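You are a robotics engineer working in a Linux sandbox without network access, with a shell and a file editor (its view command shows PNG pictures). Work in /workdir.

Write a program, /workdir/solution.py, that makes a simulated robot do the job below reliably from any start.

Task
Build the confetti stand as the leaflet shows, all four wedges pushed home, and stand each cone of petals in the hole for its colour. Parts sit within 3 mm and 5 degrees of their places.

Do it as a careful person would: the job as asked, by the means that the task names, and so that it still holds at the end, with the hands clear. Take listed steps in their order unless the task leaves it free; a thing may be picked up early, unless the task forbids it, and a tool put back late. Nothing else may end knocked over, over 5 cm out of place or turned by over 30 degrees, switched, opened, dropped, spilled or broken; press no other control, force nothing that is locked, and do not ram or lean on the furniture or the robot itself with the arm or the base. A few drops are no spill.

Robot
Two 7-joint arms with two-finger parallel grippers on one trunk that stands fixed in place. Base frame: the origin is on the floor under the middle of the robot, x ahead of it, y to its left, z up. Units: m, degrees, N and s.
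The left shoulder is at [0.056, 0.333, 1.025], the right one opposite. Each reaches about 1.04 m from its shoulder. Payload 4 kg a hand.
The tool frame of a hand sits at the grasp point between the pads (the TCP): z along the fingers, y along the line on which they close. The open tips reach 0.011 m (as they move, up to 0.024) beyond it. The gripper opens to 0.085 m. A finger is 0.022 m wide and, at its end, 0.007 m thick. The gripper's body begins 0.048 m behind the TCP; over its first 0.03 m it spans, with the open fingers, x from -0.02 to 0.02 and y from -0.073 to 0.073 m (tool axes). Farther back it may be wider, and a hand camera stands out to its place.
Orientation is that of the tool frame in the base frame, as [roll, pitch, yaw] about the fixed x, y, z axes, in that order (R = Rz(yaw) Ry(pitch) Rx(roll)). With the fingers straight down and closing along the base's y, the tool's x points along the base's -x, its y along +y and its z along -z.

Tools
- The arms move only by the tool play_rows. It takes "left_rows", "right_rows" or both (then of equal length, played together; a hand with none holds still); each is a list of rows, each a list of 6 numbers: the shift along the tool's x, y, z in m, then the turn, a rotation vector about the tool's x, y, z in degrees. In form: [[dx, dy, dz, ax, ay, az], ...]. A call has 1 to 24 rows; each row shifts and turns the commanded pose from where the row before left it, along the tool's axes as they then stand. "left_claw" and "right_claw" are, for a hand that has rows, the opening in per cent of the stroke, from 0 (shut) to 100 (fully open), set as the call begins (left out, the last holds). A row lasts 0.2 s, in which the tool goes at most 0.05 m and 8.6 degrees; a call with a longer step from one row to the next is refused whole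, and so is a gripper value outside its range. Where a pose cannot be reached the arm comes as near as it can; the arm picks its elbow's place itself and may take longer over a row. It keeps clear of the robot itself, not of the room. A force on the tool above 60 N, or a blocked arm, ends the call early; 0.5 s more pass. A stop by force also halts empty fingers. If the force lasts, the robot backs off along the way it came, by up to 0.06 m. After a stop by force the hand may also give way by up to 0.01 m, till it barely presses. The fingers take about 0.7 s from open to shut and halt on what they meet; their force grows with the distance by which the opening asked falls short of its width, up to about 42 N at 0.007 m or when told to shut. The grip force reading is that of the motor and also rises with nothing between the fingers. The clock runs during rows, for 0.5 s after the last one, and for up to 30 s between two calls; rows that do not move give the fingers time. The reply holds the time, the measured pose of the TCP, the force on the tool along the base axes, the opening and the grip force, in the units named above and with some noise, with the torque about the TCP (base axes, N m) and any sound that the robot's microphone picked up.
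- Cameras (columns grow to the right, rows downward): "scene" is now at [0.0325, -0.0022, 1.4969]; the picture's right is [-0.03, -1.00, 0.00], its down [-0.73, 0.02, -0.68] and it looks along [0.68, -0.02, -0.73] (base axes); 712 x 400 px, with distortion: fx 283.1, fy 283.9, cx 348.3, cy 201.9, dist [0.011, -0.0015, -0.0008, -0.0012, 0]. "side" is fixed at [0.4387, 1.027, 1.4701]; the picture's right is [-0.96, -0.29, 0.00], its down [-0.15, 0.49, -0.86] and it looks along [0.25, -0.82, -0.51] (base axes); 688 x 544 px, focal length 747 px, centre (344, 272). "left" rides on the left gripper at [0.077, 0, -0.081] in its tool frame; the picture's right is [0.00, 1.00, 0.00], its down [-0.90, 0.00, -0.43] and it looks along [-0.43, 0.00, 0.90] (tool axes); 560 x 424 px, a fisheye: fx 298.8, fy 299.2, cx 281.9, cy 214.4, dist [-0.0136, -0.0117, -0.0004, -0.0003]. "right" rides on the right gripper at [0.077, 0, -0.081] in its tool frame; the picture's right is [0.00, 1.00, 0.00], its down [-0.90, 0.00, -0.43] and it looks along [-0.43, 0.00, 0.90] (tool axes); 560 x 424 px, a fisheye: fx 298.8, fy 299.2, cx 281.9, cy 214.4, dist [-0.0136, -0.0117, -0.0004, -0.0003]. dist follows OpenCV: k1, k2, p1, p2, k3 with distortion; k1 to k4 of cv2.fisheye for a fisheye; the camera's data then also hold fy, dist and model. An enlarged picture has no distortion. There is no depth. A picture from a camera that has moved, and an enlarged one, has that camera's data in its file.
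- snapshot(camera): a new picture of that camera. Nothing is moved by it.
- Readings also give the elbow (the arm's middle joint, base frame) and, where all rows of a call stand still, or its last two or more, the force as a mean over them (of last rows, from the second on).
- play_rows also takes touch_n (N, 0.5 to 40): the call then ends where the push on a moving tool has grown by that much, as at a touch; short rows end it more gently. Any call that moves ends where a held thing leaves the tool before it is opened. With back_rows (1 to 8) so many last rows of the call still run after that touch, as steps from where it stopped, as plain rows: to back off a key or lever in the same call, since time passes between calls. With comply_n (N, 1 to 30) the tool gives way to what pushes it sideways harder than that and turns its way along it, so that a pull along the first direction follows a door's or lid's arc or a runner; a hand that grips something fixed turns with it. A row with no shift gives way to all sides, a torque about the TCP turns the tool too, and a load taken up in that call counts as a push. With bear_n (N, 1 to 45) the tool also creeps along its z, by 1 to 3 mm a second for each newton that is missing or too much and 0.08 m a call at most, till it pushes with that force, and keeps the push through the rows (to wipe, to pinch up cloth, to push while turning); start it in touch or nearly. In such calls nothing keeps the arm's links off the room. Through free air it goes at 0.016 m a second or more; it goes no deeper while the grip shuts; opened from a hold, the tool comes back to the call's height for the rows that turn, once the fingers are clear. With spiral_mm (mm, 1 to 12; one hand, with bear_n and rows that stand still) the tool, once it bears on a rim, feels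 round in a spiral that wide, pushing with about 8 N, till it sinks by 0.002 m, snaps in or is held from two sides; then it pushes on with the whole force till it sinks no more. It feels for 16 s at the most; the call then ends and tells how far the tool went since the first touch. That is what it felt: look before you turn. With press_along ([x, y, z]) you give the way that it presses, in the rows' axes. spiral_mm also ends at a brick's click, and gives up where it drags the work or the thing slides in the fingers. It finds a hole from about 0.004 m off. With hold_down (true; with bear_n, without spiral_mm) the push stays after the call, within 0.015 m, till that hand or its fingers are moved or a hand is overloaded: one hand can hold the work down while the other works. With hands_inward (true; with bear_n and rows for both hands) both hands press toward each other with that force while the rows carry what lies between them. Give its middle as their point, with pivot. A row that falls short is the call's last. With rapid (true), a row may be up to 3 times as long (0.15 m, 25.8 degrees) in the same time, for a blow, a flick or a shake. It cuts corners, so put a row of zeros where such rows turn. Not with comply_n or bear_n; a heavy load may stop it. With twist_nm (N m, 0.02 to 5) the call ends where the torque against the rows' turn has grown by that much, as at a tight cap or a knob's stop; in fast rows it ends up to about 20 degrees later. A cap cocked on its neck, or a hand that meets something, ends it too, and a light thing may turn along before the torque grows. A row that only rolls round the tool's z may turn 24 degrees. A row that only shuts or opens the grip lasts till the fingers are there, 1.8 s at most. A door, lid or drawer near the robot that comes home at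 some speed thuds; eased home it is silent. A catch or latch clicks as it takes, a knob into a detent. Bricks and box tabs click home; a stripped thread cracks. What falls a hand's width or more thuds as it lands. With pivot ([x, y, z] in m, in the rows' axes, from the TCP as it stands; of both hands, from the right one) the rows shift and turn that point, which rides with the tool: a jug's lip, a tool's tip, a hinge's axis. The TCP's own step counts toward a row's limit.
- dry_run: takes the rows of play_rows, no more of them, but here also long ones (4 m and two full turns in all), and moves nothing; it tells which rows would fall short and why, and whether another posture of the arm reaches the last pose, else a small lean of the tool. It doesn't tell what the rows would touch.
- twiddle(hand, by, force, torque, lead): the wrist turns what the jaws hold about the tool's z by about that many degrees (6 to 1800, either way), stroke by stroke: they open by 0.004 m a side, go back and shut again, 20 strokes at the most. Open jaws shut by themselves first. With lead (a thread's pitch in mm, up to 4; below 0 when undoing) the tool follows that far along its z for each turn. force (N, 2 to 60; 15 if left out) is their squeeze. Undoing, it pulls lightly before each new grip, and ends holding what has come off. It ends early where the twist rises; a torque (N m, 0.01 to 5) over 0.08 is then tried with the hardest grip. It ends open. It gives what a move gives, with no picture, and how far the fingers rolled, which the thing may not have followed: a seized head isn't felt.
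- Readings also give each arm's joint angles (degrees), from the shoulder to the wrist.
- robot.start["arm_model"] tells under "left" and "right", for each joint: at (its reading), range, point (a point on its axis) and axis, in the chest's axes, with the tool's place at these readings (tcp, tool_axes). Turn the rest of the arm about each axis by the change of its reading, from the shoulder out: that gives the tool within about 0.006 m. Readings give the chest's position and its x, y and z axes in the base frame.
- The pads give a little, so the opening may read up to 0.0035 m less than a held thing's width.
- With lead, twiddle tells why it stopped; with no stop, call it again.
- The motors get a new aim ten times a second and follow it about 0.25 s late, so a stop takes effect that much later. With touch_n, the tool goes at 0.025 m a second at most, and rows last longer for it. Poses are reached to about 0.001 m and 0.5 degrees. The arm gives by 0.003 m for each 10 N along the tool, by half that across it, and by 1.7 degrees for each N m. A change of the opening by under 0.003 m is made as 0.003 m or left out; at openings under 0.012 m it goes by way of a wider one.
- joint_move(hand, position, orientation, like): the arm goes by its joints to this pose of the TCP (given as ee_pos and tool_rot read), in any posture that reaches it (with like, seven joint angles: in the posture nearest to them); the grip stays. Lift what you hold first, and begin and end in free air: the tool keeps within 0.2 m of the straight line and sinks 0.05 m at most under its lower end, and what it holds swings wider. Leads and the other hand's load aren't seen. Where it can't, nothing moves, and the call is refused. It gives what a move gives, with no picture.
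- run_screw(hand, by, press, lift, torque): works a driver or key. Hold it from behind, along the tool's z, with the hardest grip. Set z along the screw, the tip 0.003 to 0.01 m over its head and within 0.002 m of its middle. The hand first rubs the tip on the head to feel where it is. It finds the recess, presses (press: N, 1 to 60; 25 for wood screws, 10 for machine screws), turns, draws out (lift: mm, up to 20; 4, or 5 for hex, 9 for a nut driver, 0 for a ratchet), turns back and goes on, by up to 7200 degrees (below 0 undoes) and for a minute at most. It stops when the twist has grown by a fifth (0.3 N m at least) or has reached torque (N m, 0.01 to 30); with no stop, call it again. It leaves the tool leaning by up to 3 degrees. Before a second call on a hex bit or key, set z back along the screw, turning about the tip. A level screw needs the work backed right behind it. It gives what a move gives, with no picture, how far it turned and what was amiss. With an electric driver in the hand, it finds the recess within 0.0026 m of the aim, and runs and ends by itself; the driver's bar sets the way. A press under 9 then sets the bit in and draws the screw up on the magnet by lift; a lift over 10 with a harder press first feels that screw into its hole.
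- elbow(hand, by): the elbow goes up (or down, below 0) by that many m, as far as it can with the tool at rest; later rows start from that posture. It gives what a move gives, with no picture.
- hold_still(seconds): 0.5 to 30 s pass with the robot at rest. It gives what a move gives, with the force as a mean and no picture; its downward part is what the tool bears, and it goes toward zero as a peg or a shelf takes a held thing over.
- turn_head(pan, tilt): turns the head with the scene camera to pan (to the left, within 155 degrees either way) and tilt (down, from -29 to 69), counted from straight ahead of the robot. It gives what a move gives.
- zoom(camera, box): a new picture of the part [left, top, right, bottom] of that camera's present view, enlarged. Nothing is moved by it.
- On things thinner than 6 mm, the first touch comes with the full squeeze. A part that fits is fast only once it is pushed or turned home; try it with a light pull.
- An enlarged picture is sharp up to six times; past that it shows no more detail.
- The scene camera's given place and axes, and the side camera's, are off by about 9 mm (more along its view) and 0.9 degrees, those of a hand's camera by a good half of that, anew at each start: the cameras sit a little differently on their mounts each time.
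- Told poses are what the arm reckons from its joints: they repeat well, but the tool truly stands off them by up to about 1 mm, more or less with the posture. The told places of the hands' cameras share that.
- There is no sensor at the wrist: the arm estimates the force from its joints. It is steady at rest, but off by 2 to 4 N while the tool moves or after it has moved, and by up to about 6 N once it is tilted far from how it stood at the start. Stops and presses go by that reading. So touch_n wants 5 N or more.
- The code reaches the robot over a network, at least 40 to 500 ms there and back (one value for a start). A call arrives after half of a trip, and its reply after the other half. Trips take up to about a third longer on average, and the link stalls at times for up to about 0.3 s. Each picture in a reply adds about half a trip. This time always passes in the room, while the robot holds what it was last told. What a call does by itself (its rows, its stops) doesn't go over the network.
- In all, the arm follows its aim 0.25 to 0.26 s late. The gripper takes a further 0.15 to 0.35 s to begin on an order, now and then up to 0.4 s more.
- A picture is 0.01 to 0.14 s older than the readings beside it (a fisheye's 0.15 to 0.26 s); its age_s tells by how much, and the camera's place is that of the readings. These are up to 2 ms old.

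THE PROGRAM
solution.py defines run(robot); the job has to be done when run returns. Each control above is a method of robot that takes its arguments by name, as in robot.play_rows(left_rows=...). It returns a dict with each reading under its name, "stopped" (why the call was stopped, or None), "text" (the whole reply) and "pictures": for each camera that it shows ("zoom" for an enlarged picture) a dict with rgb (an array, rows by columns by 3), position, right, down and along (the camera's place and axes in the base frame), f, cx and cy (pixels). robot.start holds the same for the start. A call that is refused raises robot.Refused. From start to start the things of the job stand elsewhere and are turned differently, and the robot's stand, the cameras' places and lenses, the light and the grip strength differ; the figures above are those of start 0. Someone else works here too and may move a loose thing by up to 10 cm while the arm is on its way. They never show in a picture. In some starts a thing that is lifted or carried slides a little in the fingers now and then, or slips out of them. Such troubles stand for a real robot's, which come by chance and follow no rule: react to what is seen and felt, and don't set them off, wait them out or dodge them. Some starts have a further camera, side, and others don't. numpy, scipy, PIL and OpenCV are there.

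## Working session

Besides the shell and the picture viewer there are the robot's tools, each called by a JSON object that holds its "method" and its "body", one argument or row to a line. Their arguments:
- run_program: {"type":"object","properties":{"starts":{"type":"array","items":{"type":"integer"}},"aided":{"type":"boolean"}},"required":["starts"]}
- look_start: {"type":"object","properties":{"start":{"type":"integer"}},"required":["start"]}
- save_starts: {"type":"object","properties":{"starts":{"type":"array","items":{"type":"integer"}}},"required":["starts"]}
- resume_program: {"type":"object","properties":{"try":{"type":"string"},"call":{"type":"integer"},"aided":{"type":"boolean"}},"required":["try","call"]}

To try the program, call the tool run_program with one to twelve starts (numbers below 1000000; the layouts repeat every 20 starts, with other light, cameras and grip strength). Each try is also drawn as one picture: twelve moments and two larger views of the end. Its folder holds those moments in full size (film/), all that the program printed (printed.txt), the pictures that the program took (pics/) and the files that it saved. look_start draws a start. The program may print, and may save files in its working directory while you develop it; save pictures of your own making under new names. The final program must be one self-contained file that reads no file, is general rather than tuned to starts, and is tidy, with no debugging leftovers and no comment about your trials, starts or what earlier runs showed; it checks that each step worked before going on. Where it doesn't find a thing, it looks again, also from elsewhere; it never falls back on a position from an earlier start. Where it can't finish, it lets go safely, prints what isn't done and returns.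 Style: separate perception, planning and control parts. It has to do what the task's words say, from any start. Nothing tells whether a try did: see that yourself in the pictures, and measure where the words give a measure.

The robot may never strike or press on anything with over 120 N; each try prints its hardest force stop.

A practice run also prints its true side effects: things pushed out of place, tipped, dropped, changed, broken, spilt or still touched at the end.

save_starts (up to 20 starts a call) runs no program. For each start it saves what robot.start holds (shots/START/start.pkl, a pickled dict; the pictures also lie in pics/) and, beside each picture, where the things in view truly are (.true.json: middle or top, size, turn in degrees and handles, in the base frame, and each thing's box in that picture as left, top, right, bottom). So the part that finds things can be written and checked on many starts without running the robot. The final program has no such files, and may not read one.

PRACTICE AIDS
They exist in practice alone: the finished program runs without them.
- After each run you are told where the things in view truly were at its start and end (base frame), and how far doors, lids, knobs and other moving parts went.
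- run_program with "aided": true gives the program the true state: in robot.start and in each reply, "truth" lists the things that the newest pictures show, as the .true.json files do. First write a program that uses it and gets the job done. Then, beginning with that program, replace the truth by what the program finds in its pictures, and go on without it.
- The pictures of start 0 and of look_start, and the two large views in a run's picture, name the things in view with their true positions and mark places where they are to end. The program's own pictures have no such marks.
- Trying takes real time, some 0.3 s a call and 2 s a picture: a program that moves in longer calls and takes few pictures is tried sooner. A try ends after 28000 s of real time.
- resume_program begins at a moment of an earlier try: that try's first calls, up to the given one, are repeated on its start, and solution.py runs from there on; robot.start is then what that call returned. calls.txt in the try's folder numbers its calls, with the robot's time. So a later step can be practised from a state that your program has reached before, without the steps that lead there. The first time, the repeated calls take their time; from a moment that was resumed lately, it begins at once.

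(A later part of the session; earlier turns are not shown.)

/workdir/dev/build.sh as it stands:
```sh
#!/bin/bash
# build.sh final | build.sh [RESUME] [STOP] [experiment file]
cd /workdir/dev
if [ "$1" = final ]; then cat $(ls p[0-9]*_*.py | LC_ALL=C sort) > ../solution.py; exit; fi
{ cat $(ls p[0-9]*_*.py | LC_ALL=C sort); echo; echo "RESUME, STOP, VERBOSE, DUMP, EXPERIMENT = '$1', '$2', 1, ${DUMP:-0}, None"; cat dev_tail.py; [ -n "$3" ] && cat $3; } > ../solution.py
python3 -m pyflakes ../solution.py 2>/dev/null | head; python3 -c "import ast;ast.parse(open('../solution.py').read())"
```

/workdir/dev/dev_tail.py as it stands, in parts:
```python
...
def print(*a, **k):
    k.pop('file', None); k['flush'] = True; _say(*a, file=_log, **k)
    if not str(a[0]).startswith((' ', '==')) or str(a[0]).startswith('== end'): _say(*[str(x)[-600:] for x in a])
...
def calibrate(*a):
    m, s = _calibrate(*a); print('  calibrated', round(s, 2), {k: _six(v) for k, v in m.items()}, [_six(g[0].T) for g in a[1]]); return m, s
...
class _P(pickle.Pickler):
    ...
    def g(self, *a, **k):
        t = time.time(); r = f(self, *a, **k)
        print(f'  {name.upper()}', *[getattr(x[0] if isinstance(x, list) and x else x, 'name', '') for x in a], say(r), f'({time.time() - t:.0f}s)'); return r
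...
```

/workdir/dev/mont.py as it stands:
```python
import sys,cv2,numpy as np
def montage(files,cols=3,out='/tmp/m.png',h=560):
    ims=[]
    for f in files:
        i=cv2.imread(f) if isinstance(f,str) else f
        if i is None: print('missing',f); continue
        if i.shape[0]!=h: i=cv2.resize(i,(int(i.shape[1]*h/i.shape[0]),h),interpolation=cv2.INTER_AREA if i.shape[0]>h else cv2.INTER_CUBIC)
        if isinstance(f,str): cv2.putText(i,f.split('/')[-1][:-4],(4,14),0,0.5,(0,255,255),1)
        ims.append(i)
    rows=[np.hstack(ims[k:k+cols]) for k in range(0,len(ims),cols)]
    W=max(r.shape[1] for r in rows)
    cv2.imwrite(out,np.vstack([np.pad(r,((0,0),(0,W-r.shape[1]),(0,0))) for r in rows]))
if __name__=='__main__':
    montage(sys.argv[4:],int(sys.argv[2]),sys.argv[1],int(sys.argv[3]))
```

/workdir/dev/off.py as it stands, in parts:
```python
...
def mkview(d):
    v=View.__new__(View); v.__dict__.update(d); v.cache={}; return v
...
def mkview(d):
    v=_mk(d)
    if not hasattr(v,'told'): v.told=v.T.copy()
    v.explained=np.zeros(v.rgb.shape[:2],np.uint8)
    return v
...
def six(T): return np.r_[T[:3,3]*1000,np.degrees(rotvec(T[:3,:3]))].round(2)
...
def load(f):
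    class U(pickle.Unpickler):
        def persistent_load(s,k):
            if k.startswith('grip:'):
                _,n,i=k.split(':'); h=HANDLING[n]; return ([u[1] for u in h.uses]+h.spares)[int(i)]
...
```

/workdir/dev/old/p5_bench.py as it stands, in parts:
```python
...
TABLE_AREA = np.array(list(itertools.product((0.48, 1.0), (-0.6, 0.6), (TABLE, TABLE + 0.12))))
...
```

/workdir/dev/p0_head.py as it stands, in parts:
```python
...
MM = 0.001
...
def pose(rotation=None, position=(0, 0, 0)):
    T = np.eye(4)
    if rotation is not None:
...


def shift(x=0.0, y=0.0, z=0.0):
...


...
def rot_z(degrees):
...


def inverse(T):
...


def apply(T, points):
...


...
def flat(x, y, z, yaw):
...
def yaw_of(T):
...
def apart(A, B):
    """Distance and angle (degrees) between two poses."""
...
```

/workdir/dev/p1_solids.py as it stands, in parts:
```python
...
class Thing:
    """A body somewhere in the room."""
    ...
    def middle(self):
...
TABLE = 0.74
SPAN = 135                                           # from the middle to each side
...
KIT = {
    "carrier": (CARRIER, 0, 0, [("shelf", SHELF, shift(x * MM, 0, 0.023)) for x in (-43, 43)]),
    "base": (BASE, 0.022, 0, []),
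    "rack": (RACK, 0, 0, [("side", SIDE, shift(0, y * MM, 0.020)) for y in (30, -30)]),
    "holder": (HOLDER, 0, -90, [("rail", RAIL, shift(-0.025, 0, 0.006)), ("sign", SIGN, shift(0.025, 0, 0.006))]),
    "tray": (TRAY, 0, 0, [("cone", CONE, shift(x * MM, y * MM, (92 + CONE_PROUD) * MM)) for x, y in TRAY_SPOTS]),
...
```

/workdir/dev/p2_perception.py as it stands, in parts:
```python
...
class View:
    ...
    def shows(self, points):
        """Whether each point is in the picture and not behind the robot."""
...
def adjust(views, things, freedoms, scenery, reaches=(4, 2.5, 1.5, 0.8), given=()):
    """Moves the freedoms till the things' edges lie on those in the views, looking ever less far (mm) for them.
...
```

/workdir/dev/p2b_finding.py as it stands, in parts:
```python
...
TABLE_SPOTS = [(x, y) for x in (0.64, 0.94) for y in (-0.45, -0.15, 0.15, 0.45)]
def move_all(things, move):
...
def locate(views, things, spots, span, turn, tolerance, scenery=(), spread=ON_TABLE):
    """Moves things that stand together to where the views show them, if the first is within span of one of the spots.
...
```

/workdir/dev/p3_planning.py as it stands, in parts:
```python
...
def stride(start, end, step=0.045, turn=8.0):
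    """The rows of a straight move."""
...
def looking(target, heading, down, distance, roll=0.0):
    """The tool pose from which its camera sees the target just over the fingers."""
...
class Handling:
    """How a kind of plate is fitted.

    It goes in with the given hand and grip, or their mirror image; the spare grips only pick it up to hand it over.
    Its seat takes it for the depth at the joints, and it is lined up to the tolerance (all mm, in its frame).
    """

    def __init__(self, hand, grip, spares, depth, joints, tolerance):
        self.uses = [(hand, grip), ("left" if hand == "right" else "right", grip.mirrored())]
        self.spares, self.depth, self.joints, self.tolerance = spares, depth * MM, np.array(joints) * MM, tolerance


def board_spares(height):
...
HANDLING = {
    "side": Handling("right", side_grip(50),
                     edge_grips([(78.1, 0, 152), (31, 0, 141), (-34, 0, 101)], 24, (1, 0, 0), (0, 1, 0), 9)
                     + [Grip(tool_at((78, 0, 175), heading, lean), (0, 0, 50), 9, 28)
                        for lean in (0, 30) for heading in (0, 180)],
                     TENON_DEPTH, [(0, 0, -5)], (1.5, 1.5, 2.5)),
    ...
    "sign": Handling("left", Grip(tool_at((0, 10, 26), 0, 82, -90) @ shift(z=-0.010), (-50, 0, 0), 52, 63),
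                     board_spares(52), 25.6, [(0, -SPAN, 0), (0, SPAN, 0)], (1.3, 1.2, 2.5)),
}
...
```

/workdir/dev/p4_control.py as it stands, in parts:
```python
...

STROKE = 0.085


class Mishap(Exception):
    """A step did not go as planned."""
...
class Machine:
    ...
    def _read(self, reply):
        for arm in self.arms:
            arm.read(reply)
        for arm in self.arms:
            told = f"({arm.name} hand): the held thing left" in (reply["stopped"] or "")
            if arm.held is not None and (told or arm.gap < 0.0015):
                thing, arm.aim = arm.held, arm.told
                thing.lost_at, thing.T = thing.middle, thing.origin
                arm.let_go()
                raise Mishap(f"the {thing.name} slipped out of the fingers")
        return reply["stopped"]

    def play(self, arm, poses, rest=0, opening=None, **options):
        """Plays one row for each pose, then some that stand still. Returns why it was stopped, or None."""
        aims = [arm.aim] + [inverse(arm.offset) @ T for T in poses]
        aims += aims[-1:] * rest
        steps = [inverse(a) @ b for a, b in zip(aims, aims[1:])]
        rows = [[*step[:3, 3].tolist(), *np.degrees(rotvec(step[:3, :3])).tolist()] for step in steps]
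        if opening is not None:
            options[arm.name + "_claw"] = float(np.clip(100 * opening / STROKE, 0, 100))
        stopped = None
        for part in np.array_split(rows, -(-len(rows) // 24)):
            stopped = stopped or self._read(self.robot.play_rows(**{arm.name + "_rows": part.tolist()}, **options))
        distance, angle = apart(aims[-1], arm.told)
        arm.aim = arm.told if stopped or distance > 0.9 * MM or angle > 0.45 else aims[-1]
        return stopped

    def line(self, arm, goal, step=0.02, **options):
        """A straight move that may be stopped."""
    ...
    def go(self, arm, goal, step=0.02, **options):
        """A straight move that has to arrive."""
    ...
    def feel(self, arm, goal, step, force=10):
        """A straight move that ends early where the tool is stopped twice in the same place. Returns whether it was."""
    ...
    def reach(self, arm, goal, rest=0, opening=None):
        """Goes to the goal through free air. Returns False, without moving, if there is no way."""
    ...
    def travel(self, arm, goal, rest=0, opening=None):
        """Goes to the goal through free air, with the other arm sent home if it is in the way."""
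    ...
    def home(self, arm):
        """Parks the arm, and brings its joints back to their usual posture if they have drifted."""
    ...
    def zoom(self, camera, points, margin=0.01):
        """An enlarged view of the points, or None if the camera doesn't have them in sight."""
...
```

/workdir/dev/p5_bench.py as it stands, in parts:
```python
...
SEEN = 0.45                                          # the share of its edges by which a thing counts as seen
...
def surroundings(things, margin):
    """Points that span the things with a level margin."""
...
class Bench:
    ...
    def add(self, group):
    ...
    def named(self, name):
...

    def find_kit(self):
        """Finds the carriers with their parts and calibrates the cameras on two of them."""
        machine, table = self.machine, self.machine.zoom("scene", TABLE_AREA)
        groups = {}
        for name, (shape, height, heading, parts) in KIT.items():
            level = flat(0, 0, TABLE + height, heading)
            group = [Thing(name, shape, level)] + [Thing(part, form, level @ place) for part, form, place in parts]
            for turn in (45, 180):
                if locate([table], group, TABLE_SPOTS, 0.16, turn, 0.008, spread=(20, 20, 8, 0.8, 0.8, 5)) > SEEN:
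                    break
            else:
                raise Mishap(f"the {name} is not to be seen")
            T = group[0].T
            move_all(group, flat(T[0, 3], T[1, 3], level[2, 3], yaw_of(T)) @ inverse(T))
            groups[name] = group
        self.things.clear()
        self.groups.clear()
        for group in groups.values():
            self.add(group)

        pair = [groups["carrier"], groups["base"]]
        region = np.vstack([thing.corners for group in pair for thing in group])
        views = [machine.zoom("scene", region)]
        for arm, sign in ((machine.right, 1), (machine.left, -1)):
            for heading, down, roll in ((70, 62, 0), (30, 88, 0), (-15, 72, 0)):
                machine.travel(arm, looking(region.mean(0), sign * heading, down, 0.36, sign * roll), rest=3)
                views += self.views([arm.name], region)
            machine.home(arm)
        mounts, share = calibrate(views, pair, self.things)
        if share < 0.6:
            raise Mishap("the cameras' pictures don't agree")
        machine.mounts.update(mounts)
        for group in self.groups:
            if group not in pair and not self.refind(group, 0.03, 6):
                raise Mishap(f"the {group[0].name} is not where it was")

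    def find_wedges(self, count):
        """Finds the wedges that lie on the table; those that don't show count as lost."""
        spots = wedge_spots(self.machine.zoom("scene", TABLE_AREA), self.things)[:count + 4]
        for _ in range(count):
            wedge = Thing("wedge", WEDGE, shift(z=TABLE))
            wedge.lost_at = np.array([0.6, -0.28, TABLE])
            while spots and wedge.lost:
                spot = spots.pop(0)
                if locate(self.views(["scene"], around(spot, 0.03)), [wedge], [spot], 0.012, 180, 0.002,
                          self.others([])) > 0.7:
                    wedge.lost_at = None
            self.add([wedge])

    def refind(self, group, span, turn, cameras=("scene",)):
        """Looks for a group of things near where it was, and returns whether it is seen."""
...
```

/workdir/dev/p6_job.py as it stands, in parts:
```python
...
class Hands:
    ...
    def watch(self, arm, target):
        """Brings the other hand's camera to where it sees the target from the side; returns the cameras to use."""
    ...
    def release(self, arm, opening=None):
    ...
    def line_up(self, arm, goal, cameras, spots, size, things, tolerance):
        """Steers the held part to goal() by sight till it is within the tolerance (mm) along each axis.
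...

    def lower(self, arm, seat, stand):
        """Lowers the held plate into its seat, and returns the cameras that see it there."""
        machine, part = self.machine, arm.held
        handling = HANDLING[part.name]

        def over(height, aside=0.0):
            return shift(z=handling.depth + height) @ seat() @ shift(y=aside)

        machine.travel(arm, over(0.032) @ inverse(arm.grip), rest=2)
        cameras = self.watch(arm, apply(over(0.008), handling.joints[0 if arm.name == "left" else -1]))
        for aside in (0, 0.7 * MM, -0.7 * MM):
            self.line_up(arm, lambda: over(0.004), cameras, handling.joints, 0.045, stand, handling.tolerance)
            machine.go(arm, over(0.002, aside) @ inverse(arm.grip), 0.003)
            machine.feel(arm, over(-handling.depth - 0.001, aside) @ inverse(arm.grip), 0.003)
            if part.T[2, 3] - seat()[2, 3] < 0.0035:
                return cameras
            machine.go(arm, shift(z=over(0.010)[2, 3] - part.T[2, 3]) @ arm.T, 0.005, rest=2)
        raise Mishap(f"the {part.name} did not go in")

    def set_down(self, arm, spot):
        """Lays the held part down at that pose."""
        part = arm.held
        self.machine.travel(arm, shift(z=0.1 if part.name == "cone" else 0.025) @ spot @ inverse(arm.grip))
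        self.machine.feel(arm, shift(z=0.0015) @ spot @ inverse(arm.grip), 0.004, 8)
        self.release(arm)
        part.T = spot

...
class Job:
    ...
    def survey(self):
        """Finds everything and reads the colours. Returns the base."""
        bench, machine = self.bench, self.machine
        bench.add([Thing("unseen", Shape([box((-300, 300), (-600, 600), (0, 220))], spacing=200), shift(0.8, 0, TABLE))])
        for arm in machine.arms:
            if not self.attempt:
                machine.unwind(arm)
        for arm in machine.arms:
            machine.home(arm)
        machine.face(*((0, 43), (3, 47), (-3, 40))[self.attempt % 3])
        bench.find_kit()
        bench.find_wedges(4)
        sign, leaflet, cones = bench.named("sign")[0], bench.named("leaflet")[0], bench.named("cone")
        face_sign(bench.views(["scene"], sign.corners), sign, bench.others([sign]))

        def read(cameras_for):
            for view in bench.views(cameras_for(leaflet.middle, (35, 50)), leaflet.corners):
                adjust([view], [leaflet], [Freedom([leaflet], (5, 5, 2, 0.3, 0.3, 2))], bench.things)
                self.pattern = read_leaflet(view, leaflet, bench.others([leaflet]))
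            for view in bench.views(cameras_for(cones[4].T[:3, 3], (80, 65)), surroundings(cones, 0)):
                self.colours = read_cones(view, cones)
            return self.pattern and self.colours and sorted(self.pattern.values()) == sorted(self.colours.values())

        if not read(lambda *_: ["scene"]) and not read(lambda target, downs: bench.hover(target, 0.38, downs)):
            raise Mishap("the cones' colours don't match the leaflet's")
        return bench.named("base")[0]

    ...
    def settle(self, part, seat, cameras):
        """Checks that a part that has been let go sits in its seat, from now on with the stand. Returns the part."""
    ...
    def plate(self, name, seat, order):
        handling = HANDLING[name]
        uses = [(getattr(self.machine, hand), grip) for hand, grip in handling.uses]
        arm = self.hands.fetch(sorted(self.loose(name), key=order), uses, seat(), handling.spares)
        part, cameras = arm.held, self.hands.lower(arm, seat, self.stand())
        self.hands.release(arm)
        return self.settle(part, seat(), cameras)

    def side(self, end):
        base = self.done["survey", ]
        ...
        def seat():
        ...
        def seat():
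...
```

View /tmp/a.png

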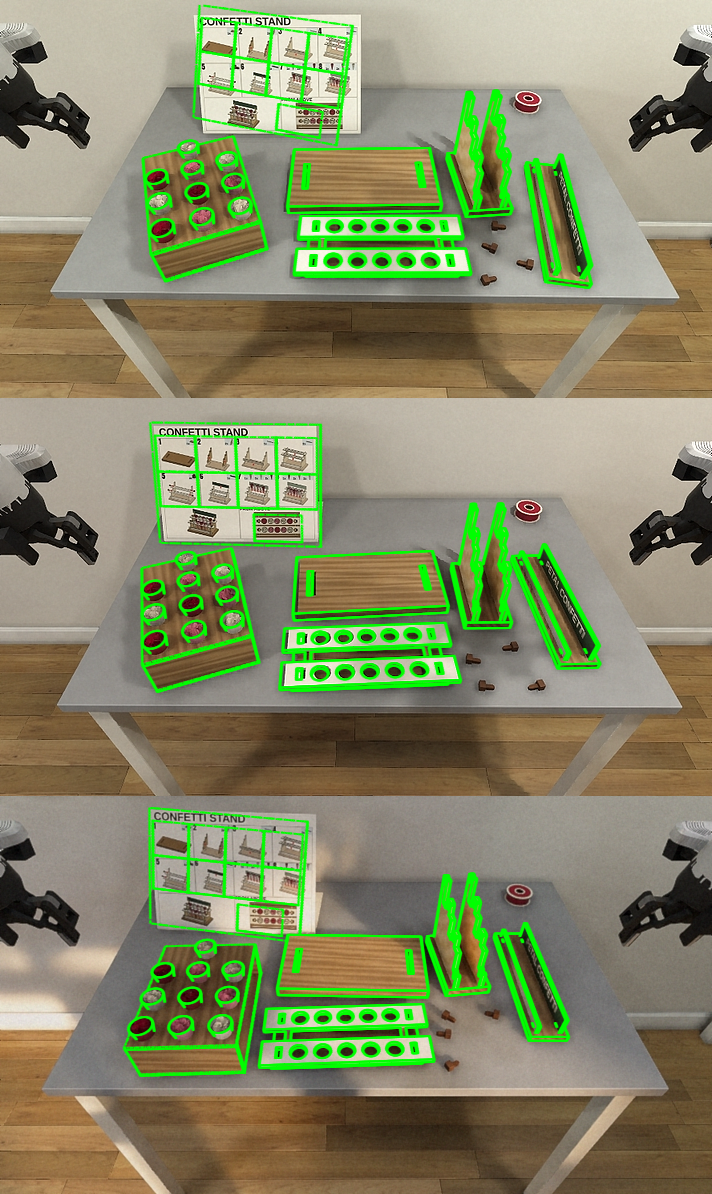

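```bash
cd /workdir/dev; python3 - <<'EOF'
s = open('p5_bench.py').read()
a = s.index("    def find_kit(self):"); b = s.index("    def find_wedges")
s = s[:a] + '''    def find_kit(self):
        """Finds the carriers with their parts, first all over the table and then closer, and calibrates the cameras."""
        machine, table = self.machine, self.machine.zoom("scene", TABLE_AREA)
        groups, loose = {}, (20, 20, 8, 0.8, 0.8, 5)
        for name, (shape, height, heading, parts) in KIT.items():
            level = flat(0, 0, TABLE + height, heading)
            group = [Thing(name, shape, level)] + [Thing(part, form, level @ place) for part, form, place in parts]
            for turn in (45, 180):
                if locate([table], group, TABLE_SPOTS, 0.16, turn, 0.008, spread=loose) > 0.6 \\
                        or locate(self.views(["scene"], surroundings(group, 0.08)), group, [group[0].middle], 0.08, 30,
                                  0.005, spread=loose) > SEEN:
                    break
            else:
                raise Mishap(f"the {name} is not to be seen")
            T = group[0].T
            move_all(group, flat(T[0, 3], T[1, 3], level[2, 3], yaw_of(T)) @ inverse(T))
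            groups[name] = group
        self.things.clear()
        self.groups.clear()
        for group in groups.values():
            self.add(group)

        pair = [groups["carrier"], groups["base"]]
        region = np.vstack([thing.corners for group in pair for thing in group])
        views = [machine.zoom("scene", region)]
        for arm, sign in ((machine.right, 1), (machine.left, -1)):
            for heading, down in ((70, 62), (30, 88), (-15, 72)):
                if any(machine.reach(arm, looking(region.mean(0), sign * heading, down, distance), rest=3)
                       for distance in (0.36, 0.40, 0.44)):
                    views += self.views([arm.name], region)
            machine.home(arm)
        mounts, share = calibrate(views, pair, self.things)
        if share < 0.6 or min(sum(view.camera == arm.name for view in views) for arm in machine.arms) < 2:
            raise Mishap("the cameras' pictures don't agree")
        machine.mounts.update(mounts)
        for group in self.groups:
            if group not in pair and not self.refind(group, 0.05, 10):
                raise Mishap(f"the {group[0].name} is not where it was")

''' + s[b:]
open('p5_bench.py','w').write(s)
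EOF
grep -h "calibrated" ../runs/020_start*/log.txt | cut -c1-330; cat > t15.py <<'EOF'
from off import *
for s in (0,2,4,5,6,7,8,9):
    f=sorted(glob.glob(f'/workdir/runs/020_start{s}/ck*.pkl'))[1]; job=load(f); n=int(f[-8:-4])
    L=job.bench.named('leaflet')[0]
    v=[mkview(pickle.load(open(g,'rb'))) for g in sorted(glob.glob(f'/workdir/runs/020_start{s}/v00*.pkl')) if int(g[-8:-4])<=n]
    out=[]
    for w in v:
        if w.camera=='scene' and w.shows(L.middle[None])[0] and w.f>900:
            w.T=w.told@job.machine.mounts['scene']; T=L.T
            sh=adjust([w],[L],[],[],(0.8,))[L]; 
            if sh[1]>300:
                L.T=shift(0.04,-0.03)@T@pose(rot_z(12)); w.T=w.told; s2=locate([w],[L],[L.middle],0.08,30,0.005,spread=(20,20,8,0.8,0.8,5)); out.append((round(w.f),round(float(sh[0]),2),round(float(s2),2),six(inverse(T)@L.T).round().tolist())); L.T=T
    print(s,six(L.T).round(),out)
EOF
python3 t15.py
```

```text
  calibrated 0.81 {'scene': array([-1.8, -6.1,  3.4,  0.3, -0.1, -0.1]), 'right': array([-1. , -5.7, 10. , -0.1, -0.2,  0.1]), 'left': array([ 1.3,  4.6, -1.9, -0.4, -0.2, -0.2])} [array([575.6, -22.7, 740. ,   0. ,   0. ,  -3.7]), array([778.5, -19.3, 762. ,  -0. ,  -0. ,   0.2])]
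  calibrated 0.8 {'scene': array([ 1. ,  3.2, -2.5, -0.4, -0.5, -0.4]), 'right': array([ 0.7, -3.6,  0.1,  0.7, -0.2,  0.2]), 'left': array([ 2.6, -1.9, -0.5, -0.2,  0.3,  0.1])} [array([585.9, -47.1, 740. ,  -0. ,   0. ,   0.6]), array([781.3, -11.6, 762. ,  -0. ,  -0. ,   1.7])]
  calibrated 0.81 {'scene': array([ -2. , -11.9, -14.1,   0.5,  -0.7,   0.1]), 'right': array([ 3.4,  3.2, -1.5, -0.6, -0.2,  0.5]), 'left': array([-0. ,  7.3, -3.8,  0.2, -0.1,  0.4])} [array([589. , -16.6, 740. ,  -0. ,  -0. ,   2.7]), array([801.5, -20.9, 762. ,   0. ,   0. ,   3.9])]
  calibrated 0.82 {'scene': array([-3.5, -7.8, -6.2,  0.4,  0.2,  0.3]), 'right': array([-5.1, -1.3,  9.7, -0.2,  0.4,  0.7]), 'left': array([ 0.4,  1.2, -2.4,  0.3,  0.2,  0.2])} [array([561.5, -20.9, 740. ,   0. ,   0. ,   0.1]), array([805.5,  -2.4, 762. ,   0. ,  -0. ,  -0.4])]
  calibrated 0.7 {'scene': array([  7.3,   3.4, -16.1,  -1.1,  -0.3,   0.8]), 'right': array([-2.2, -2.1,  8.4,  0.1,  0.7, -0. ]), 'left': array([-2.6, -1.9, -8. ,  0. ,  0.4,  0.8])} [array([573.2,  21.2, 740. ,   0. ,   0. ,   0.3]), array([779.9,   7.5, 762. ,   0. ,   0. ,  -2.3])]
  calibrated 0.81 {'scene': array([ 3.3, -5.1, -6.3,  0.3, -0.6, -0.4]), 'right': array([ 1. , -0.8,  1.2, -0.1, -0.3, -0.3]), 'left': array([-3.3,  1.9,  5.9, -0.1, -0.3,  0.1])} [array([578.5, -13.2, 740. ,   0. ,   0. ,  -1.1]), array([788. , -16.7, 762. ,  -0. ,   0. ,  -3.5])]
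  calibrated 0.81 {'scene': array([-0.1, -0.5,  9.7,  0.5,  0.9, -0.3]), 'right': array([ 4.8,  4.2, -7.5, -0.3,  0. , -0.3]), 'left': array([ 3.5, -1.4, -2.3, -0.4,  0.2, -0.1])} [array([586.1,  -9.3, 740. ,   0. ,   0. ,  -1.3]), array([795.4, -17.3, 762. ,   0. ,  -0. ,  -2.5])]
  calibrated 0.78 {'scene': array([ 2.8, -3.1, -4.3, -1. ,  0.3,  0.1]), 'right': array([ 1.9, -0.5, -2.6,  0.5, -0.4, -0.1]), 'left': array([-0.9, -0.6, -3.6,  0.4,  0.4, -0.4])} [array([594.9,   9. , 740. ,  -0. ,   0. ,   2.4]), array([808.6,  -6.9, 762. ,  -0. ,   0. ,  -1.4])]
  calibrated 0.8 {'scene': array([ 2.2,  1.1, -4.5, -0.7,  0.3,  0.1]), 'right': array([ 1.4, -0.5, -2.5,  0.5, -0.4, -0.1]), 'left': array([-1.3, -0.6, -3.5,  0.4,  0.4, -0.3])} [array([594.8,   9.1, 740. ,  -0. ,   0. ,   2.3]), array([808.7,  -6.8, 762. ,  -0. ,  -0. ,  -1.5])]
0 [913. 270. 747.   0.   0.  -2.] [(1256, 0.72, 0.58, [-16.0, -5.0, -2.0, -1.0, -1.0, -2.0]), (1362, 0.7, 0.69, [-13.0, -5.0, -3.0, -1.0, -0.0, -1.0])]
2 [952. 205. 749.  -1.  -0.  -0.] [(1252, 0.75, 0.65, [13.0, -10.0, 6.0, 0.0, 0.0, -1.0]), (1343, 0.75, 0.7, [12.0, -10.0, 7.0, -0.0, -0.0, -1.0])]
4 [967. 326. 747.   0.   0.  -1.] [(1283, 0.77, 0.42, [22.0, -15.0, -0.0, 0.0, 0.0, 1.0]), (1392, 0.78, 0.51, [13.0, -16.0, -2.0, -1.0, 0.0, -0.0])]
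5 [940. 315. 747.   0.   0.  -2.] [(1266, 0.75, 0.49, [-24.0, -1.0, -7.0, 1.0, -0.0, 1.0]), (1417, 0.71, 0.51, [-17.0, 1.0, -10.0, 1.0, -1.0, 2.0])]
6 [912. 285. 748.   0.   0.   0.] [(1278, 0.71, 0.59, [35.0, 3.0, 2.0, -0.0, -0.0, 2.0]), (1388, 0.68, 0.55, [32.0, 3.0, 3.0, -0.0, -1.0, 2.0])]
7 [950. 298. 747.   0.   0.   0.] [(1314, 0.77, 0.49, [-17.0, -10.0, -3.0, 0.0, -0.0, 0.0]), (1441, 0.68, 0.49, [-14.0, -9.0, -5.0, 1.0, -0.0, 1.0])]
8 [927. 341. 749.  -0.  -0.  -5.] [(1180, 0.73, 0.67, [-17.0, 16.0, 2.0, 1.0, 0.0, 0.0]), (1323, 0.7, 0.62, [-17.0, 16.0, 2.0, 0.0, 0.0, 0.0])]
9 [937. 303. 747.   0.   0.  -4.] [(2161, 0.66, 0.71, [18.0, 12.0, 6.0, 1.0, -1.0, 2.0]), (2139, 0.87, 0.63, [13.0, 11.0, 7.0, 0.0, 1.0, 2.0])]
```

```bash
cd /workdir/dev; python3 - <<'EOF'
s = open('p5_bench.py').read()
a = s.index("            for turn in (45, 180):"); b = s.index("            T = group[0].T\n")
s = s[:a] + '''            if locate([table], group, TABLE_SPOTS, 0.16, turn, 0.008, spread=(20, 20, 8, 0.8, 0.8, 5)) < 0.3:
                raise Mishap(f"the {name} is not to be seen")
''' + s[b:]
s = s.replace("groups, loose = {}, (20, 20, 8, 0.8, 0.8, 5)", "groups = {}").replace("def find_kit(self):", "def find_kit(self, turn):")
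s = s.replace('"""Finds the carriers with their parts, first all over the table and then closer, and calibrates the cameras."""', '"""Finds the carriers with their parts, if turned by less than turn, and calibrates the cameras on two of them."""')
s = s.replace("self.refind(group, 0.05, 10)", "self.refind(group, 0.09, 25)")
open('p5_bench.py','w').write(s)

s = open('p6_job.py').read()
s = s.replace("bench.find_kit()", "bench.find_kit(45 if self.attempt < 3 else 180)")
a = s.index("    def lower(self"); b = s.index("    def set_down")
s = s[:a] + '''    def lower(self, arm, seat, stand):
        """Lowers the held plate into its seat and lets go. Returns the cameras that see it there.

        A plate that has gone in some way is never pulled back, as it might take the stand with it.
        """
        machine, part = self.machine, arm.held
        handling = HANDLING[part.name]

        def over(height, aside=0.0):
            return shift(z=handling.depth + height) @ seat() @ shift(y=aside)

        machine.travel(arm, over(0.032) @ inverse(arm.grip), rest=2)
        cameras = self.watch(arm, apply(over(0.008), handling.joints[0 if arm.name == "left" else -1]))
        for aside in (0, 0.7 * MM, -0.7 * MM):
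            self.line_up(arm, lambda: over(0.004), cameras, handling.joints, 0.045, stand, handling.tolerance)
            machine.go(arm, over(0.002, aside) @ inverse(arm.grip), 0.003)
            machine.feel(arm, over(-handling.depth + handling.short, aside) @ inverse(arm.grip), 0.003)
            if part.T[2, 3] - seat()[2, 3] < 0.45 * handling.depth:
                self.release(arm)
                return cameras
            machine.go(arm, shift(z=over(0.010)[2, 3] - part.T[2, 3]) @ arm.T, 0.005, rest=2)
        raise Mishap(f"the {part.name} did not go in")

''' + s[b:]
s = s.replace('''        self.hands.release(arm)
        return self.settle(part, seat(), cameras)

    def side''', '''        return self.settle(part, seat(), cameras)

    def side''')
open('p6_job.py','w').write(s)

s = open('p3_planning.py').read()
s = s.replace('''    Its seat takes it for the depth at the joints, and it is lined up to the tolerance (all mm, in its frame).
    """

    def __init__(self, hand, grip, spares, depth, joints, tolerance):''', '''    Its seat takes it for the depth at the joints. It is lined up to the tolerance, and the hand stops short of the
    seat by so much (all mm, in its frame).
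    """

    def __init__(self, hand, grip, spares, depth, joints, tolerance, short=-1):''')
s = s.replace("np.array(joints) * MM, tolerance\n", "np.array(joints) * MM, tolerance\n        self.short = short * MM\n")
s = s.replace("board_spares(52), 25.6, [(0, -SPAN, 0), (0, SPAN, 0)], (1.3, 1.2, 2.5))", "board_spares(52), 25.6, [(0, -SPAN, 0), (0, SPAN, 0)], (1.3, 1.2, 2.5), short=3)")
open('p3_planning.py','w').write(s)

s = open('p4_control.py').read()
s = s.replace('''        stopped = None
        for part in np.array_split(rows, -(-len(rows) // 24)):
            stopped = stopped or self._read(self.robot.play_rows(**{arm.name + "_rows": part.tolist()}, **options))
''', '''        stopped = None
        for part in np.array_split(rows, -(-len(rows) // 24)):
            stopped = stopped or self._read(self.robot.play_rows(**{arm.name + "_rows": part.tolist()}, **options))
        if stopped and LOAD_LEFT in stopped and poses:      # an empty hand: what it touched has fallen away
            arm.aim = arm.told
            passed = np.argmin([apart(arm.T, T)[0] + 0.005 * apart(arm.T, T)[1] for T in poses])
            return self.play(arm, stride(arm.T, poses[passed], 0.02) + list(poses[passed + 1:]), rest, opening, **options)
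''')
s = s.replace('''told = f"({arm.name} hand): the held thing left" in''', '''told = f"({arm.name} hand): {LOAD_LEFT}" in''')
s = s.replace("STROKE = 0.085\n", 'STROKE = 0.085\nLOAD_LEFT = "the held thing left"\n')
open('p4_control.py','w').write(s)
EOF
DUMP=1 ./build.sh; rm -f ../runs/019_*/m*.pkl ../runs/01[0-8]_*/m*.pkl
```

```text
(no output)
```

{"method": "run_program", "body": {
  "starts": [10,11,12,13,14,15],
  "aided": true
}}

```text
start 10: the program ran to its end; ended at 991 s after 618 calls; force stops 0; side effects: none; picture: runs/021_start10/film.png
truly, at the start (base frame, m): stand base middle [0.788, -0.028, 0.751], turned -88.0 degrees; stand side middle [0.725, -0.254, 0.845], turned -86.0 degrees; stand side middle [0.729, -0.314, 0.845], turned -86.0 degrees; front rail middle [0.747, -0.402, 0.761], turned -10.0 degrees; sign board middle [0.738, -0.451, 0.772], turned -10.0 degrees; cone shelf middle [0.532, 0.024, 0.758], turned -86.0 degrees; locking wedge middle [0.521, -0.244, 0.747], turned 107.0 degrees; locking wedge middle [0.54, -0.329, 0.747], turned -83.0 degrees; cone shelf middle [0.618, 0.03, 0.758], turned -86.0 degrees; locking wedge middle [0.649, -0.188, 0.747], turned 74.0 degrees; locking wedge middle [0.565, -0.225, 0.747], turned -62.0 degrees; confetti cone middle [0.671, 0.423, 0.802], turned -71.0 degrees; confetti cone middle [0.763, 0.378, 0.802], turned -21.0 degrees; confetti cone middle [0.603, 0.4, 0.802], turned 29.0 degrees; confetti cone middle [0.718, 0.287, 0.802], turned 79.0 degrees; confetti cone middle [0.831, 0.402, 0.802], turned 129.0 degrees
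truly, at the end (base frame, m): stand base middle [0.788, -0.028, 0.751], turned -88.0 degrees; stand side middle [0.78, 0.107, 0.847], turned -87.0 degrees; stand side middle [0.792, -0.163, 0.847], turned -88.0 degrees; front rail middle [0.708, -0.031, 0.787], turned 92.0 degrees; sign board middle [0.864, -0.025, 0.947], turned 93.0 degrees; cone shelf middle [0.817, -0.027, 0.892], turned -87.0 degrees; locking wedge middle [0.811, 0.111, 0.904], turned 93.0 degrees; locking wedge middle [0.759, -0.166, 0.864], turned -87.0 degrees; cone shelf middle [0.752, -0.03, 0.852], turned -87.0 degrees; locking wedge middle [0.747, 0.107, 0.864], turned 92.0 degrees; locking wedge middle [0.823, -0.163, 0.904], turned -88.0 degrees; confetti cone middle [0.816, 0.022, 0.865], turned -72.0 degrees; confetti cone middle [0.751, 0.018, 0.825], turned -20.0 degrees; confetti cone middle [0.822, -0.122, 0.865], turned 26.0 degrees; confetti cone middle [0.755, -0.077, 0.825], turned 77.0 degrees; confetti cone middle [0.749, 0.067, 0.825], turned 129.0 degrees
The stand is built and filled.
== end t=990 calls=618 real=1274 left: 0

start 11: the program ran to its end; ended at 1446 s after 683 calls; force stops 0; side effects: none; picture: runs/021_start11/film.png
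truly, at the start (base frame, m): stand base middle [0.795, -0.004, 0.751], turned -90.0 degrees; stand side middle [0.816, -0.229, 0.845], turned -85.0 degrees; stand side middle [0.821, -0.289, 0.845], turned -85.0 degrees; front rail middle [0.68, -0.406, 0.761], turned -18.0 degrees; sign board middle [0.665, -0.454, 0.772], turned -18.0 degrees; cone shelf middle [0.555, -0.012, 0.758], turned -92.0 degrees; locking wedge middle [0.552, -0.237, 0.747], turned 78.0 degrees; locking wedge middle [0.513, -0.232, 0.747], turned -98.0 degrees; cone shelf middle [0.641, -0.016, 0.758], turned -92.0 degrees; locking wedge middle [0.67, -0.3, 0.747], turned 78.0 degrees; locking wedge middle [0.683, -0.234, 0.747], turned -85.0 degrees; confetti cone middle [0.639, 0.428, 0.802], turned -91.0 degrees; confetti cone middle [0.71, 0.354, 0.802], turned -41.0 degrees; confetti cone middle [0.567, 0.429, 0.802], turned 9.0 degrees; confetti cone middle [0.636, 0.284, 0.802], turned 59.0 degrees; confetti cone middle [0.782, 0.353, 0.802], turned 109.0 degrees
truly, at the end (base frame, m): stand base middle [0.795, -0.004, 0.751], turned -90.0 degrees; stand side middle [0.792, 0.131, 0.848], turned -90.0 degrees; stand side middle [0.792, -0.139, 0.847], turned -90.0 degrees; front rail middle [0.714, -0.004, 0.787], turned 90.0 degrees; sign board middle [0.87, -0.004, 0.947], turned 90.0 degrees; cone shelf middle [0.824, -0.004, 0.893], turned -90.0 degrees; locking wedge middle [0.759, 0.133, 0.865], turned 90.0 degrees; locking wedge middle [0.824, -0.141, 0.904], turned -90.0 degrees; cone shelf middle [0.759, -0.004, 0.853], turned -90.0 degrees; locking wedge middle [0.823, 0.133, 0.905], turned 90.0 degrees; locking wedge middle [0.759, -0.141, 0.864], turned -90.0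 degrees; confetti cone middle [0.823, 0.045, 0.865], turned -90.0 degrees; confetti cone middle [0.71, 0.354, 0.802], turned -39.0 degrees; confetti cone middle [0.824, -0.1, 0.865], turned 9.0 degrees; confetti cone middle [0.759, -0.052, 0.825], turned 59.0 degrees; confetti cone middle [0.782, 0.353, 0.802], turned 109.0 degrees
the upper left wedge: the wedge slipped out of the fingers
the sign: the sign slipped out of the fingers
cone 4 from the right on the lower shelf: the cone does not sit in its place
cone 4 from the right on the lower shelf: the part is not to be seen
cone 4 from the right on the lower shelf: the hands can't get at the part
cone 4 from the right on the lower shelf: the hands can't get at the part
cone 4 from the right on the lower shelf: the hands can't get at the part
cone 4 from the right on the lower shelf: the hands can't get at the part
cone 4 from the right on the lower shelf: the hands can't get at the part
Not done: cone 4 from the right on the lower shelf, cone 5 from the right on the lower shelf
== end t=1381 calls=683 real=1695 left: 2

start 12: the program ran to its end; ended at 957 s after 568 calls; force stops 0; side effects: none; picture: runs/021_start12/film.png
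truly, at the start (base frame, m): stand base middle [0.791, -0.012, 0.751], turned -94.0 degrees; stand side middle [0.859, -0.237, 0.845], turned -82.0 degrees; stand side middle [0.868, -0.296, 0.845], turned -82.0 degrees; front rail middle [0.779, -0.367, 0.761], turned -2.0 degrees; sign board middle [0.777, -0.417, 0.772], turned -2.0 degrees; cone shelf middle [0.538, -0.031, 0.758], turned -94.0 degrees; locking wedge middle [0.527, -0.253, 0.747], turned 93.0 degrees; locking wedge middle [0.658, -0.314, 0.747], turned -90.0 degrees; cone shelf middle [0.624, -0.036, 0.758], turned -94.0 degrees; locking wedge middle [0.612, -0.257, 0.747], turned 84.0 degrees; locking wedge middle [0.688, -0.242, 0.747], turned -108.0 degrees; confetti cone middle [0.629, 0.392, 0.802], turned -97.0 degrees; confetti cone middle [0.691, 0.311, 0.802], turned -47.0 degrees; confetti cone middle [0.558, 0.401, 0.802], turned 3.0 degrees; confetti cone middle [0.611, 0.249, 0.802], turned 53.0 degrees; confetti cone middle [0.763, 0.302, 0.802], turned 103.0 degrees
truly, at the end (base frame, m): stand base middle [0.791, -0.012, 0.751], turned -94.0 degrees; stand side middle [0.797, 0.123, 0.847], turned -94.0 degrees; stand side middle [0.78, -0.146, 0.847], turned -94.0 degrees; front rail middle [0.711, -0.006, 0.787], turned 86.0 degrees; sign board middle [0.866, -0.016, 0.947], turned 86.0 degrees; cone shelf middle [0.82, -0.013, 0.892], turned -94.0 degrees; locking wedge middle [0.764, 0.127, 0.864], turned 86.0 degrees; locking wedge middle [0.747, -0.145, 0.864], turned -94.0 degrees; cone shelf middle [0.755, -0.009, 0.852], turned -94.0 degrees; locking wedge middle [0.828, 0.124, 0.904], turned 87.0 degrees; locking wedge middle [0.811, -0.15, 0.904], turned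 -94.0 degrees; confetti cone middle [0.822, 0.035, 0.865], turned -94.0 degrees; confetti cone middle [0.758, 0.038, 0.825], turned -41.0 degrees; confetti cone middle [0.814, -0.109, 0.865], turned 5.0 degrees; confetti cone middle [0.752, -0.057, 0.825], turned 56.0 degrees; confetti cone middle [0.761, 0.087, 0.825], turned 109.0 degrees
The stand is built and filled.
== end t=957 calls=568 real=1226 left: 0

start 13: the program ran to its end; ended at 999 s after 607 calls; force stops 0; side effects: none; picture: runs/021_start13/film.png
truly, at the start (base frame, m): stand base middle [0.796, -0.002, 0.751], turned -86.0 degrees; stand side middle [0.729, -0.223, 0.845], turned -92.0 degrees; stand side middle [0.726, -0.283, 0.845], turned -92.0 degrees; front rail middle [0.717, -0.388, 0.761], turned 10.0 degrees; sign board middle [0.726, -0.437, 0.772], turned 10.0 degrees; cone shelf middle [0.536, 0.016, 0.758], turned -93.0 degrees; locking wedge middle [0.527, -0.237, 0.747], turned 66.0 degrees; locking wedge middle [0.511, -0.335, 0.747], turned -82.0 degrees; cone shelf middle [0.622, 0.011, 0.758], turned -93.0 degrees; locking wedge middle [0.573, -0.243, 0.747], turned 104.0 degrees; locking wedge middle [0.6, -0.311, 0.747], turned -84.0 degrees; confetti cone middle [0.66, 0.424, 0.802], turned -75.0 degrees; confetti cone middle [0.748, 0.373, 0.802], turned -25.0 degrees; confetti cone middle [0.59, 0.406, 0.802], turned 25.0 degrees; confetti cone middle [0.696, 0.285, 0.802], turned 75.0 degrees; confetti cone middle [0.817, 0.391, 0.802], turned 125.0 degrees
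truly, at the end (base frame, m): stand base middle [0.796, -0.002, 0.751], turned -86.0 degrees; stand side middle [0.784, 0.132, 0.847], turned -86.0 degrees; stand side middle [0.803, -0.137, 0.847], turned -86.0 degrees; front rail middle [0.716, -0.008, 0.787], turned 94.0 degrees; sign board middle [0.871, 0.004, 0.947], turned 94.0 degrees; cone shelf middle [0.825, 0.0, 0.892], turned -86.0 degrees; locking wedge middle [0.815, 0.137, 0.904], turned 95.0 degrees; locking wedge middle [0.77, -0.142, 0.864], turned -86.0 degrees; cone shelf middle [0.76, -0.005, 0.852], turned -86.0 degrees; locking wedge middle [0.75, 0.131, 0.864], turned 94.0 degrees; locking wedge middle [0.835, -0.136, 0.904], turned -86.0 degrees; confetti cone middle [0.822, 0.047, 0.865], turned -71.0 degrees; confetti cone middle [0.757, 0.042, 0.825], turned -19.0 degrees; confetti cone middle [0.832, -0.095, 0.865], turned 28.0 degrees; confetti cone middle [0.764, -0.053, 0.825], turned 79.0 degrees; confetti cone middle [0.753, 0.091, 0.825], turned 131.0 degrees
the lower left wedge: the wedge is not where it was
The stand is built and filled.
== end t=999 calls=607 real=1292 left: 0

start 14: the program ran to its end; ended at 1166 s after 581 calls; force stops 0; side effects: none; picture: runs/021_start14/film.png
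truly, at the start (base frame, m): stand base middle [0.784, -0.013, 0.751], turned -92.0 degrees; stand side middle [0.805, -0.239, 0.845], turned -92.0 degrees; stand side middle [0.804, -0.299, 0.845], turned -92.0 degrees; front rail middle [0.757, -0.384, 0.761], turned 1.0 degrees; sign board middle [0.758, -0.434, 0.772], turned 1.0 degrees; cone shelf middle [0.536, -0.023, 0.758], turned -85.0 degrees; locking wedge middle [0.505, -0.282, 0.747], turned 91.0 degrees; locking wedge middle [0.663, -0.32, 0.747], turned -100.0 degrees; cone shelf middle [0.622, -0.016, 0.758], turned -85.0 degrees; locking wedge middle [0.638, -0.237, 0.747], turned 107.0 degrees; locking wedge middle [0.575, -0.248, 0.747], turned -113.0 degrees; confetti cone middle [0.61, 0.385, 0.802], turned -94.0 degrees; confetti cone middle [0.677, 0.308, 0.802], turned -44.0 degrees; confetti cone middle [0.538, 0.39, 0.802], turned 6.0 degrees; confetti cone middle [0.6, 0.241, 0.802], turned 56.0 degrees; confetti cone middle [0.748, 0.304, 0.802], turned 106.0 degrees
truly, at the end (base frame, m): stand base middle [0.784, -0.013, 0.751], turned -92.0 degrees; stand side middle [0.785, 0.123, 0.847], turned -92.0 degrees; stand side middle [0.777, -0.147, 0.847], turned -92.0 degrees; front rail middle [0.704, -0.01, 0.787], turned 88.0 degrees; sign board middle [0.859, -0.015, 0.947], turned 88.0 degrees; cone shelf middle [0.812, -0.013, 0.892], turned -92.0 degrees; locking wedge middle [0.816, 0.125, 0.904], turned 89.0 degrees; locking wedge middle [0.744, -0.148, 0.864], turned -92.0 degrees; cone shelf middle [0.748, -0.011, 0.852], turned -92.0 degrees; locking wedge middle [0.752, 0.125, 0.864], turned 88.0 degrees; locking wedge middle [0.808, -0.15, 0.904], turned -92.0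 degrees; confetti cone middle [0.814, 0.035, 0.865], turned -92.0 degrees; confetti cone middle [0.749, 0.037, 0.825], turned -40.0 degrees; confetti cone middle [0.811, -0.109, 0.865], turned 6.0 degrees; confetti cone middle [0.746, -0.059, 0.825], turned 59.0 degrees; confetti cone middle [0.749, 0.086, 0.825], turned 111.0 degrees
The stand is built and filled.
== end t=1166 calls=581 real=1359 left: 0

start 15: the program ran to its end; ended at 1036 s after 622 calls; force stops 0; side effects: none; picture: runs/021_start15/film.png
truly, at the start (base frame, m): stand base middle [0.784, -0.025, 0.751], turned -94.0 degrees; stand side middle [0.78, -0.25, 0.845], turned -90.0 degrees; stand side middle [0.781, -0.31, 0.845], turned -90.0 degrees; front rail middle [0.722, -0.401, 0.761], turned 9.0 degrees; sign board middle [0.73, -0.45, 0.772], turned 9.0 degrees; cone shelf middle [0.525, -0.036, 0.758], turned -91.0 degrees; locking wedge middle [0.559, -0.24, 0.747], turned 110.0 degrees; locking wedge middle [0.636, -0.27, 0.747], turned -99.0 degrees; cone shelf middle [0.611, -0.037, 0.758], turned -91.0 degrees; locking wedge middle [0.597, -0.254, 0.747], turned 91.0 degrees; locking wedge middle [0.55, -0.295, 0.747], turned -111.0 degrees; confetti cone middle [0.652, 0.434, 0.802], turned -97.0 degrees; confetti cone middle [0.714, 0.353, 0.802], turned -47.0 degrees; confetti cone middle [0.58, 0.443, 0.802], turned 3.0 degrees; confetti cone middle [0.634, 0.291, 0.802], turned 53.0 degrees; confetti cone middle [0.786, 0.344, 0.802], turned 103.0 degrees
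truly, at the end (base frame, m): stand base middle [0.784, -0.025, 0.751], turned -94.0 degrees; stand side middle [0.792, 0.111, 0.847], turned -94.0 degrees; stand side middle [0.772, -0.159, 0.847], turned -94.0 degrees; front rail middle [0.705, -0.018, 0.787], turned 86.0 degrees; sign board middle [0.86, -0.03, 0.947], turned 86.0 degrees; cone shelf middle [0.813, -0.026, 0.892], turned -94.0 degrees; locking wedge middle [0.824, 0.11, 0.904], turned 87.0 degrees; locking wedge middle [0.739, -0.158, 0.864], turned -94.0 degrees; cone shelf middle [0.749, -0.022, 0.852], turned -94.0 degrees; locking wedge middle [0.759, 0.115, 0.864], turned 86.0 degrees; locking wedge middle [0.803, -0.163, 0.904], turned -94.0 degrees; confetti cone middle [0.818, 0.022, 0.865], turned -94.0 degrees; confetti cone middle [0.752, 0.027, 0.825], turned -42.0 degrees; confetti cone middle [0.807, -0.122, 0.865], turned 5.0 degrees; confetti cone middle [0.744, -0.071, 0.825], turned 56.0 degrees; confetti cone middle [0.756, 0.075, 0.825], turned 118.0 degrees
cone 5 from the right on the lower shelf: the cone does not sit in its place
cone 5 from the right on the lower shelf: the cone does not sit in its place
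The stand is built and filled.
== end t=1036 calls=622 real=1308 left: 0
```

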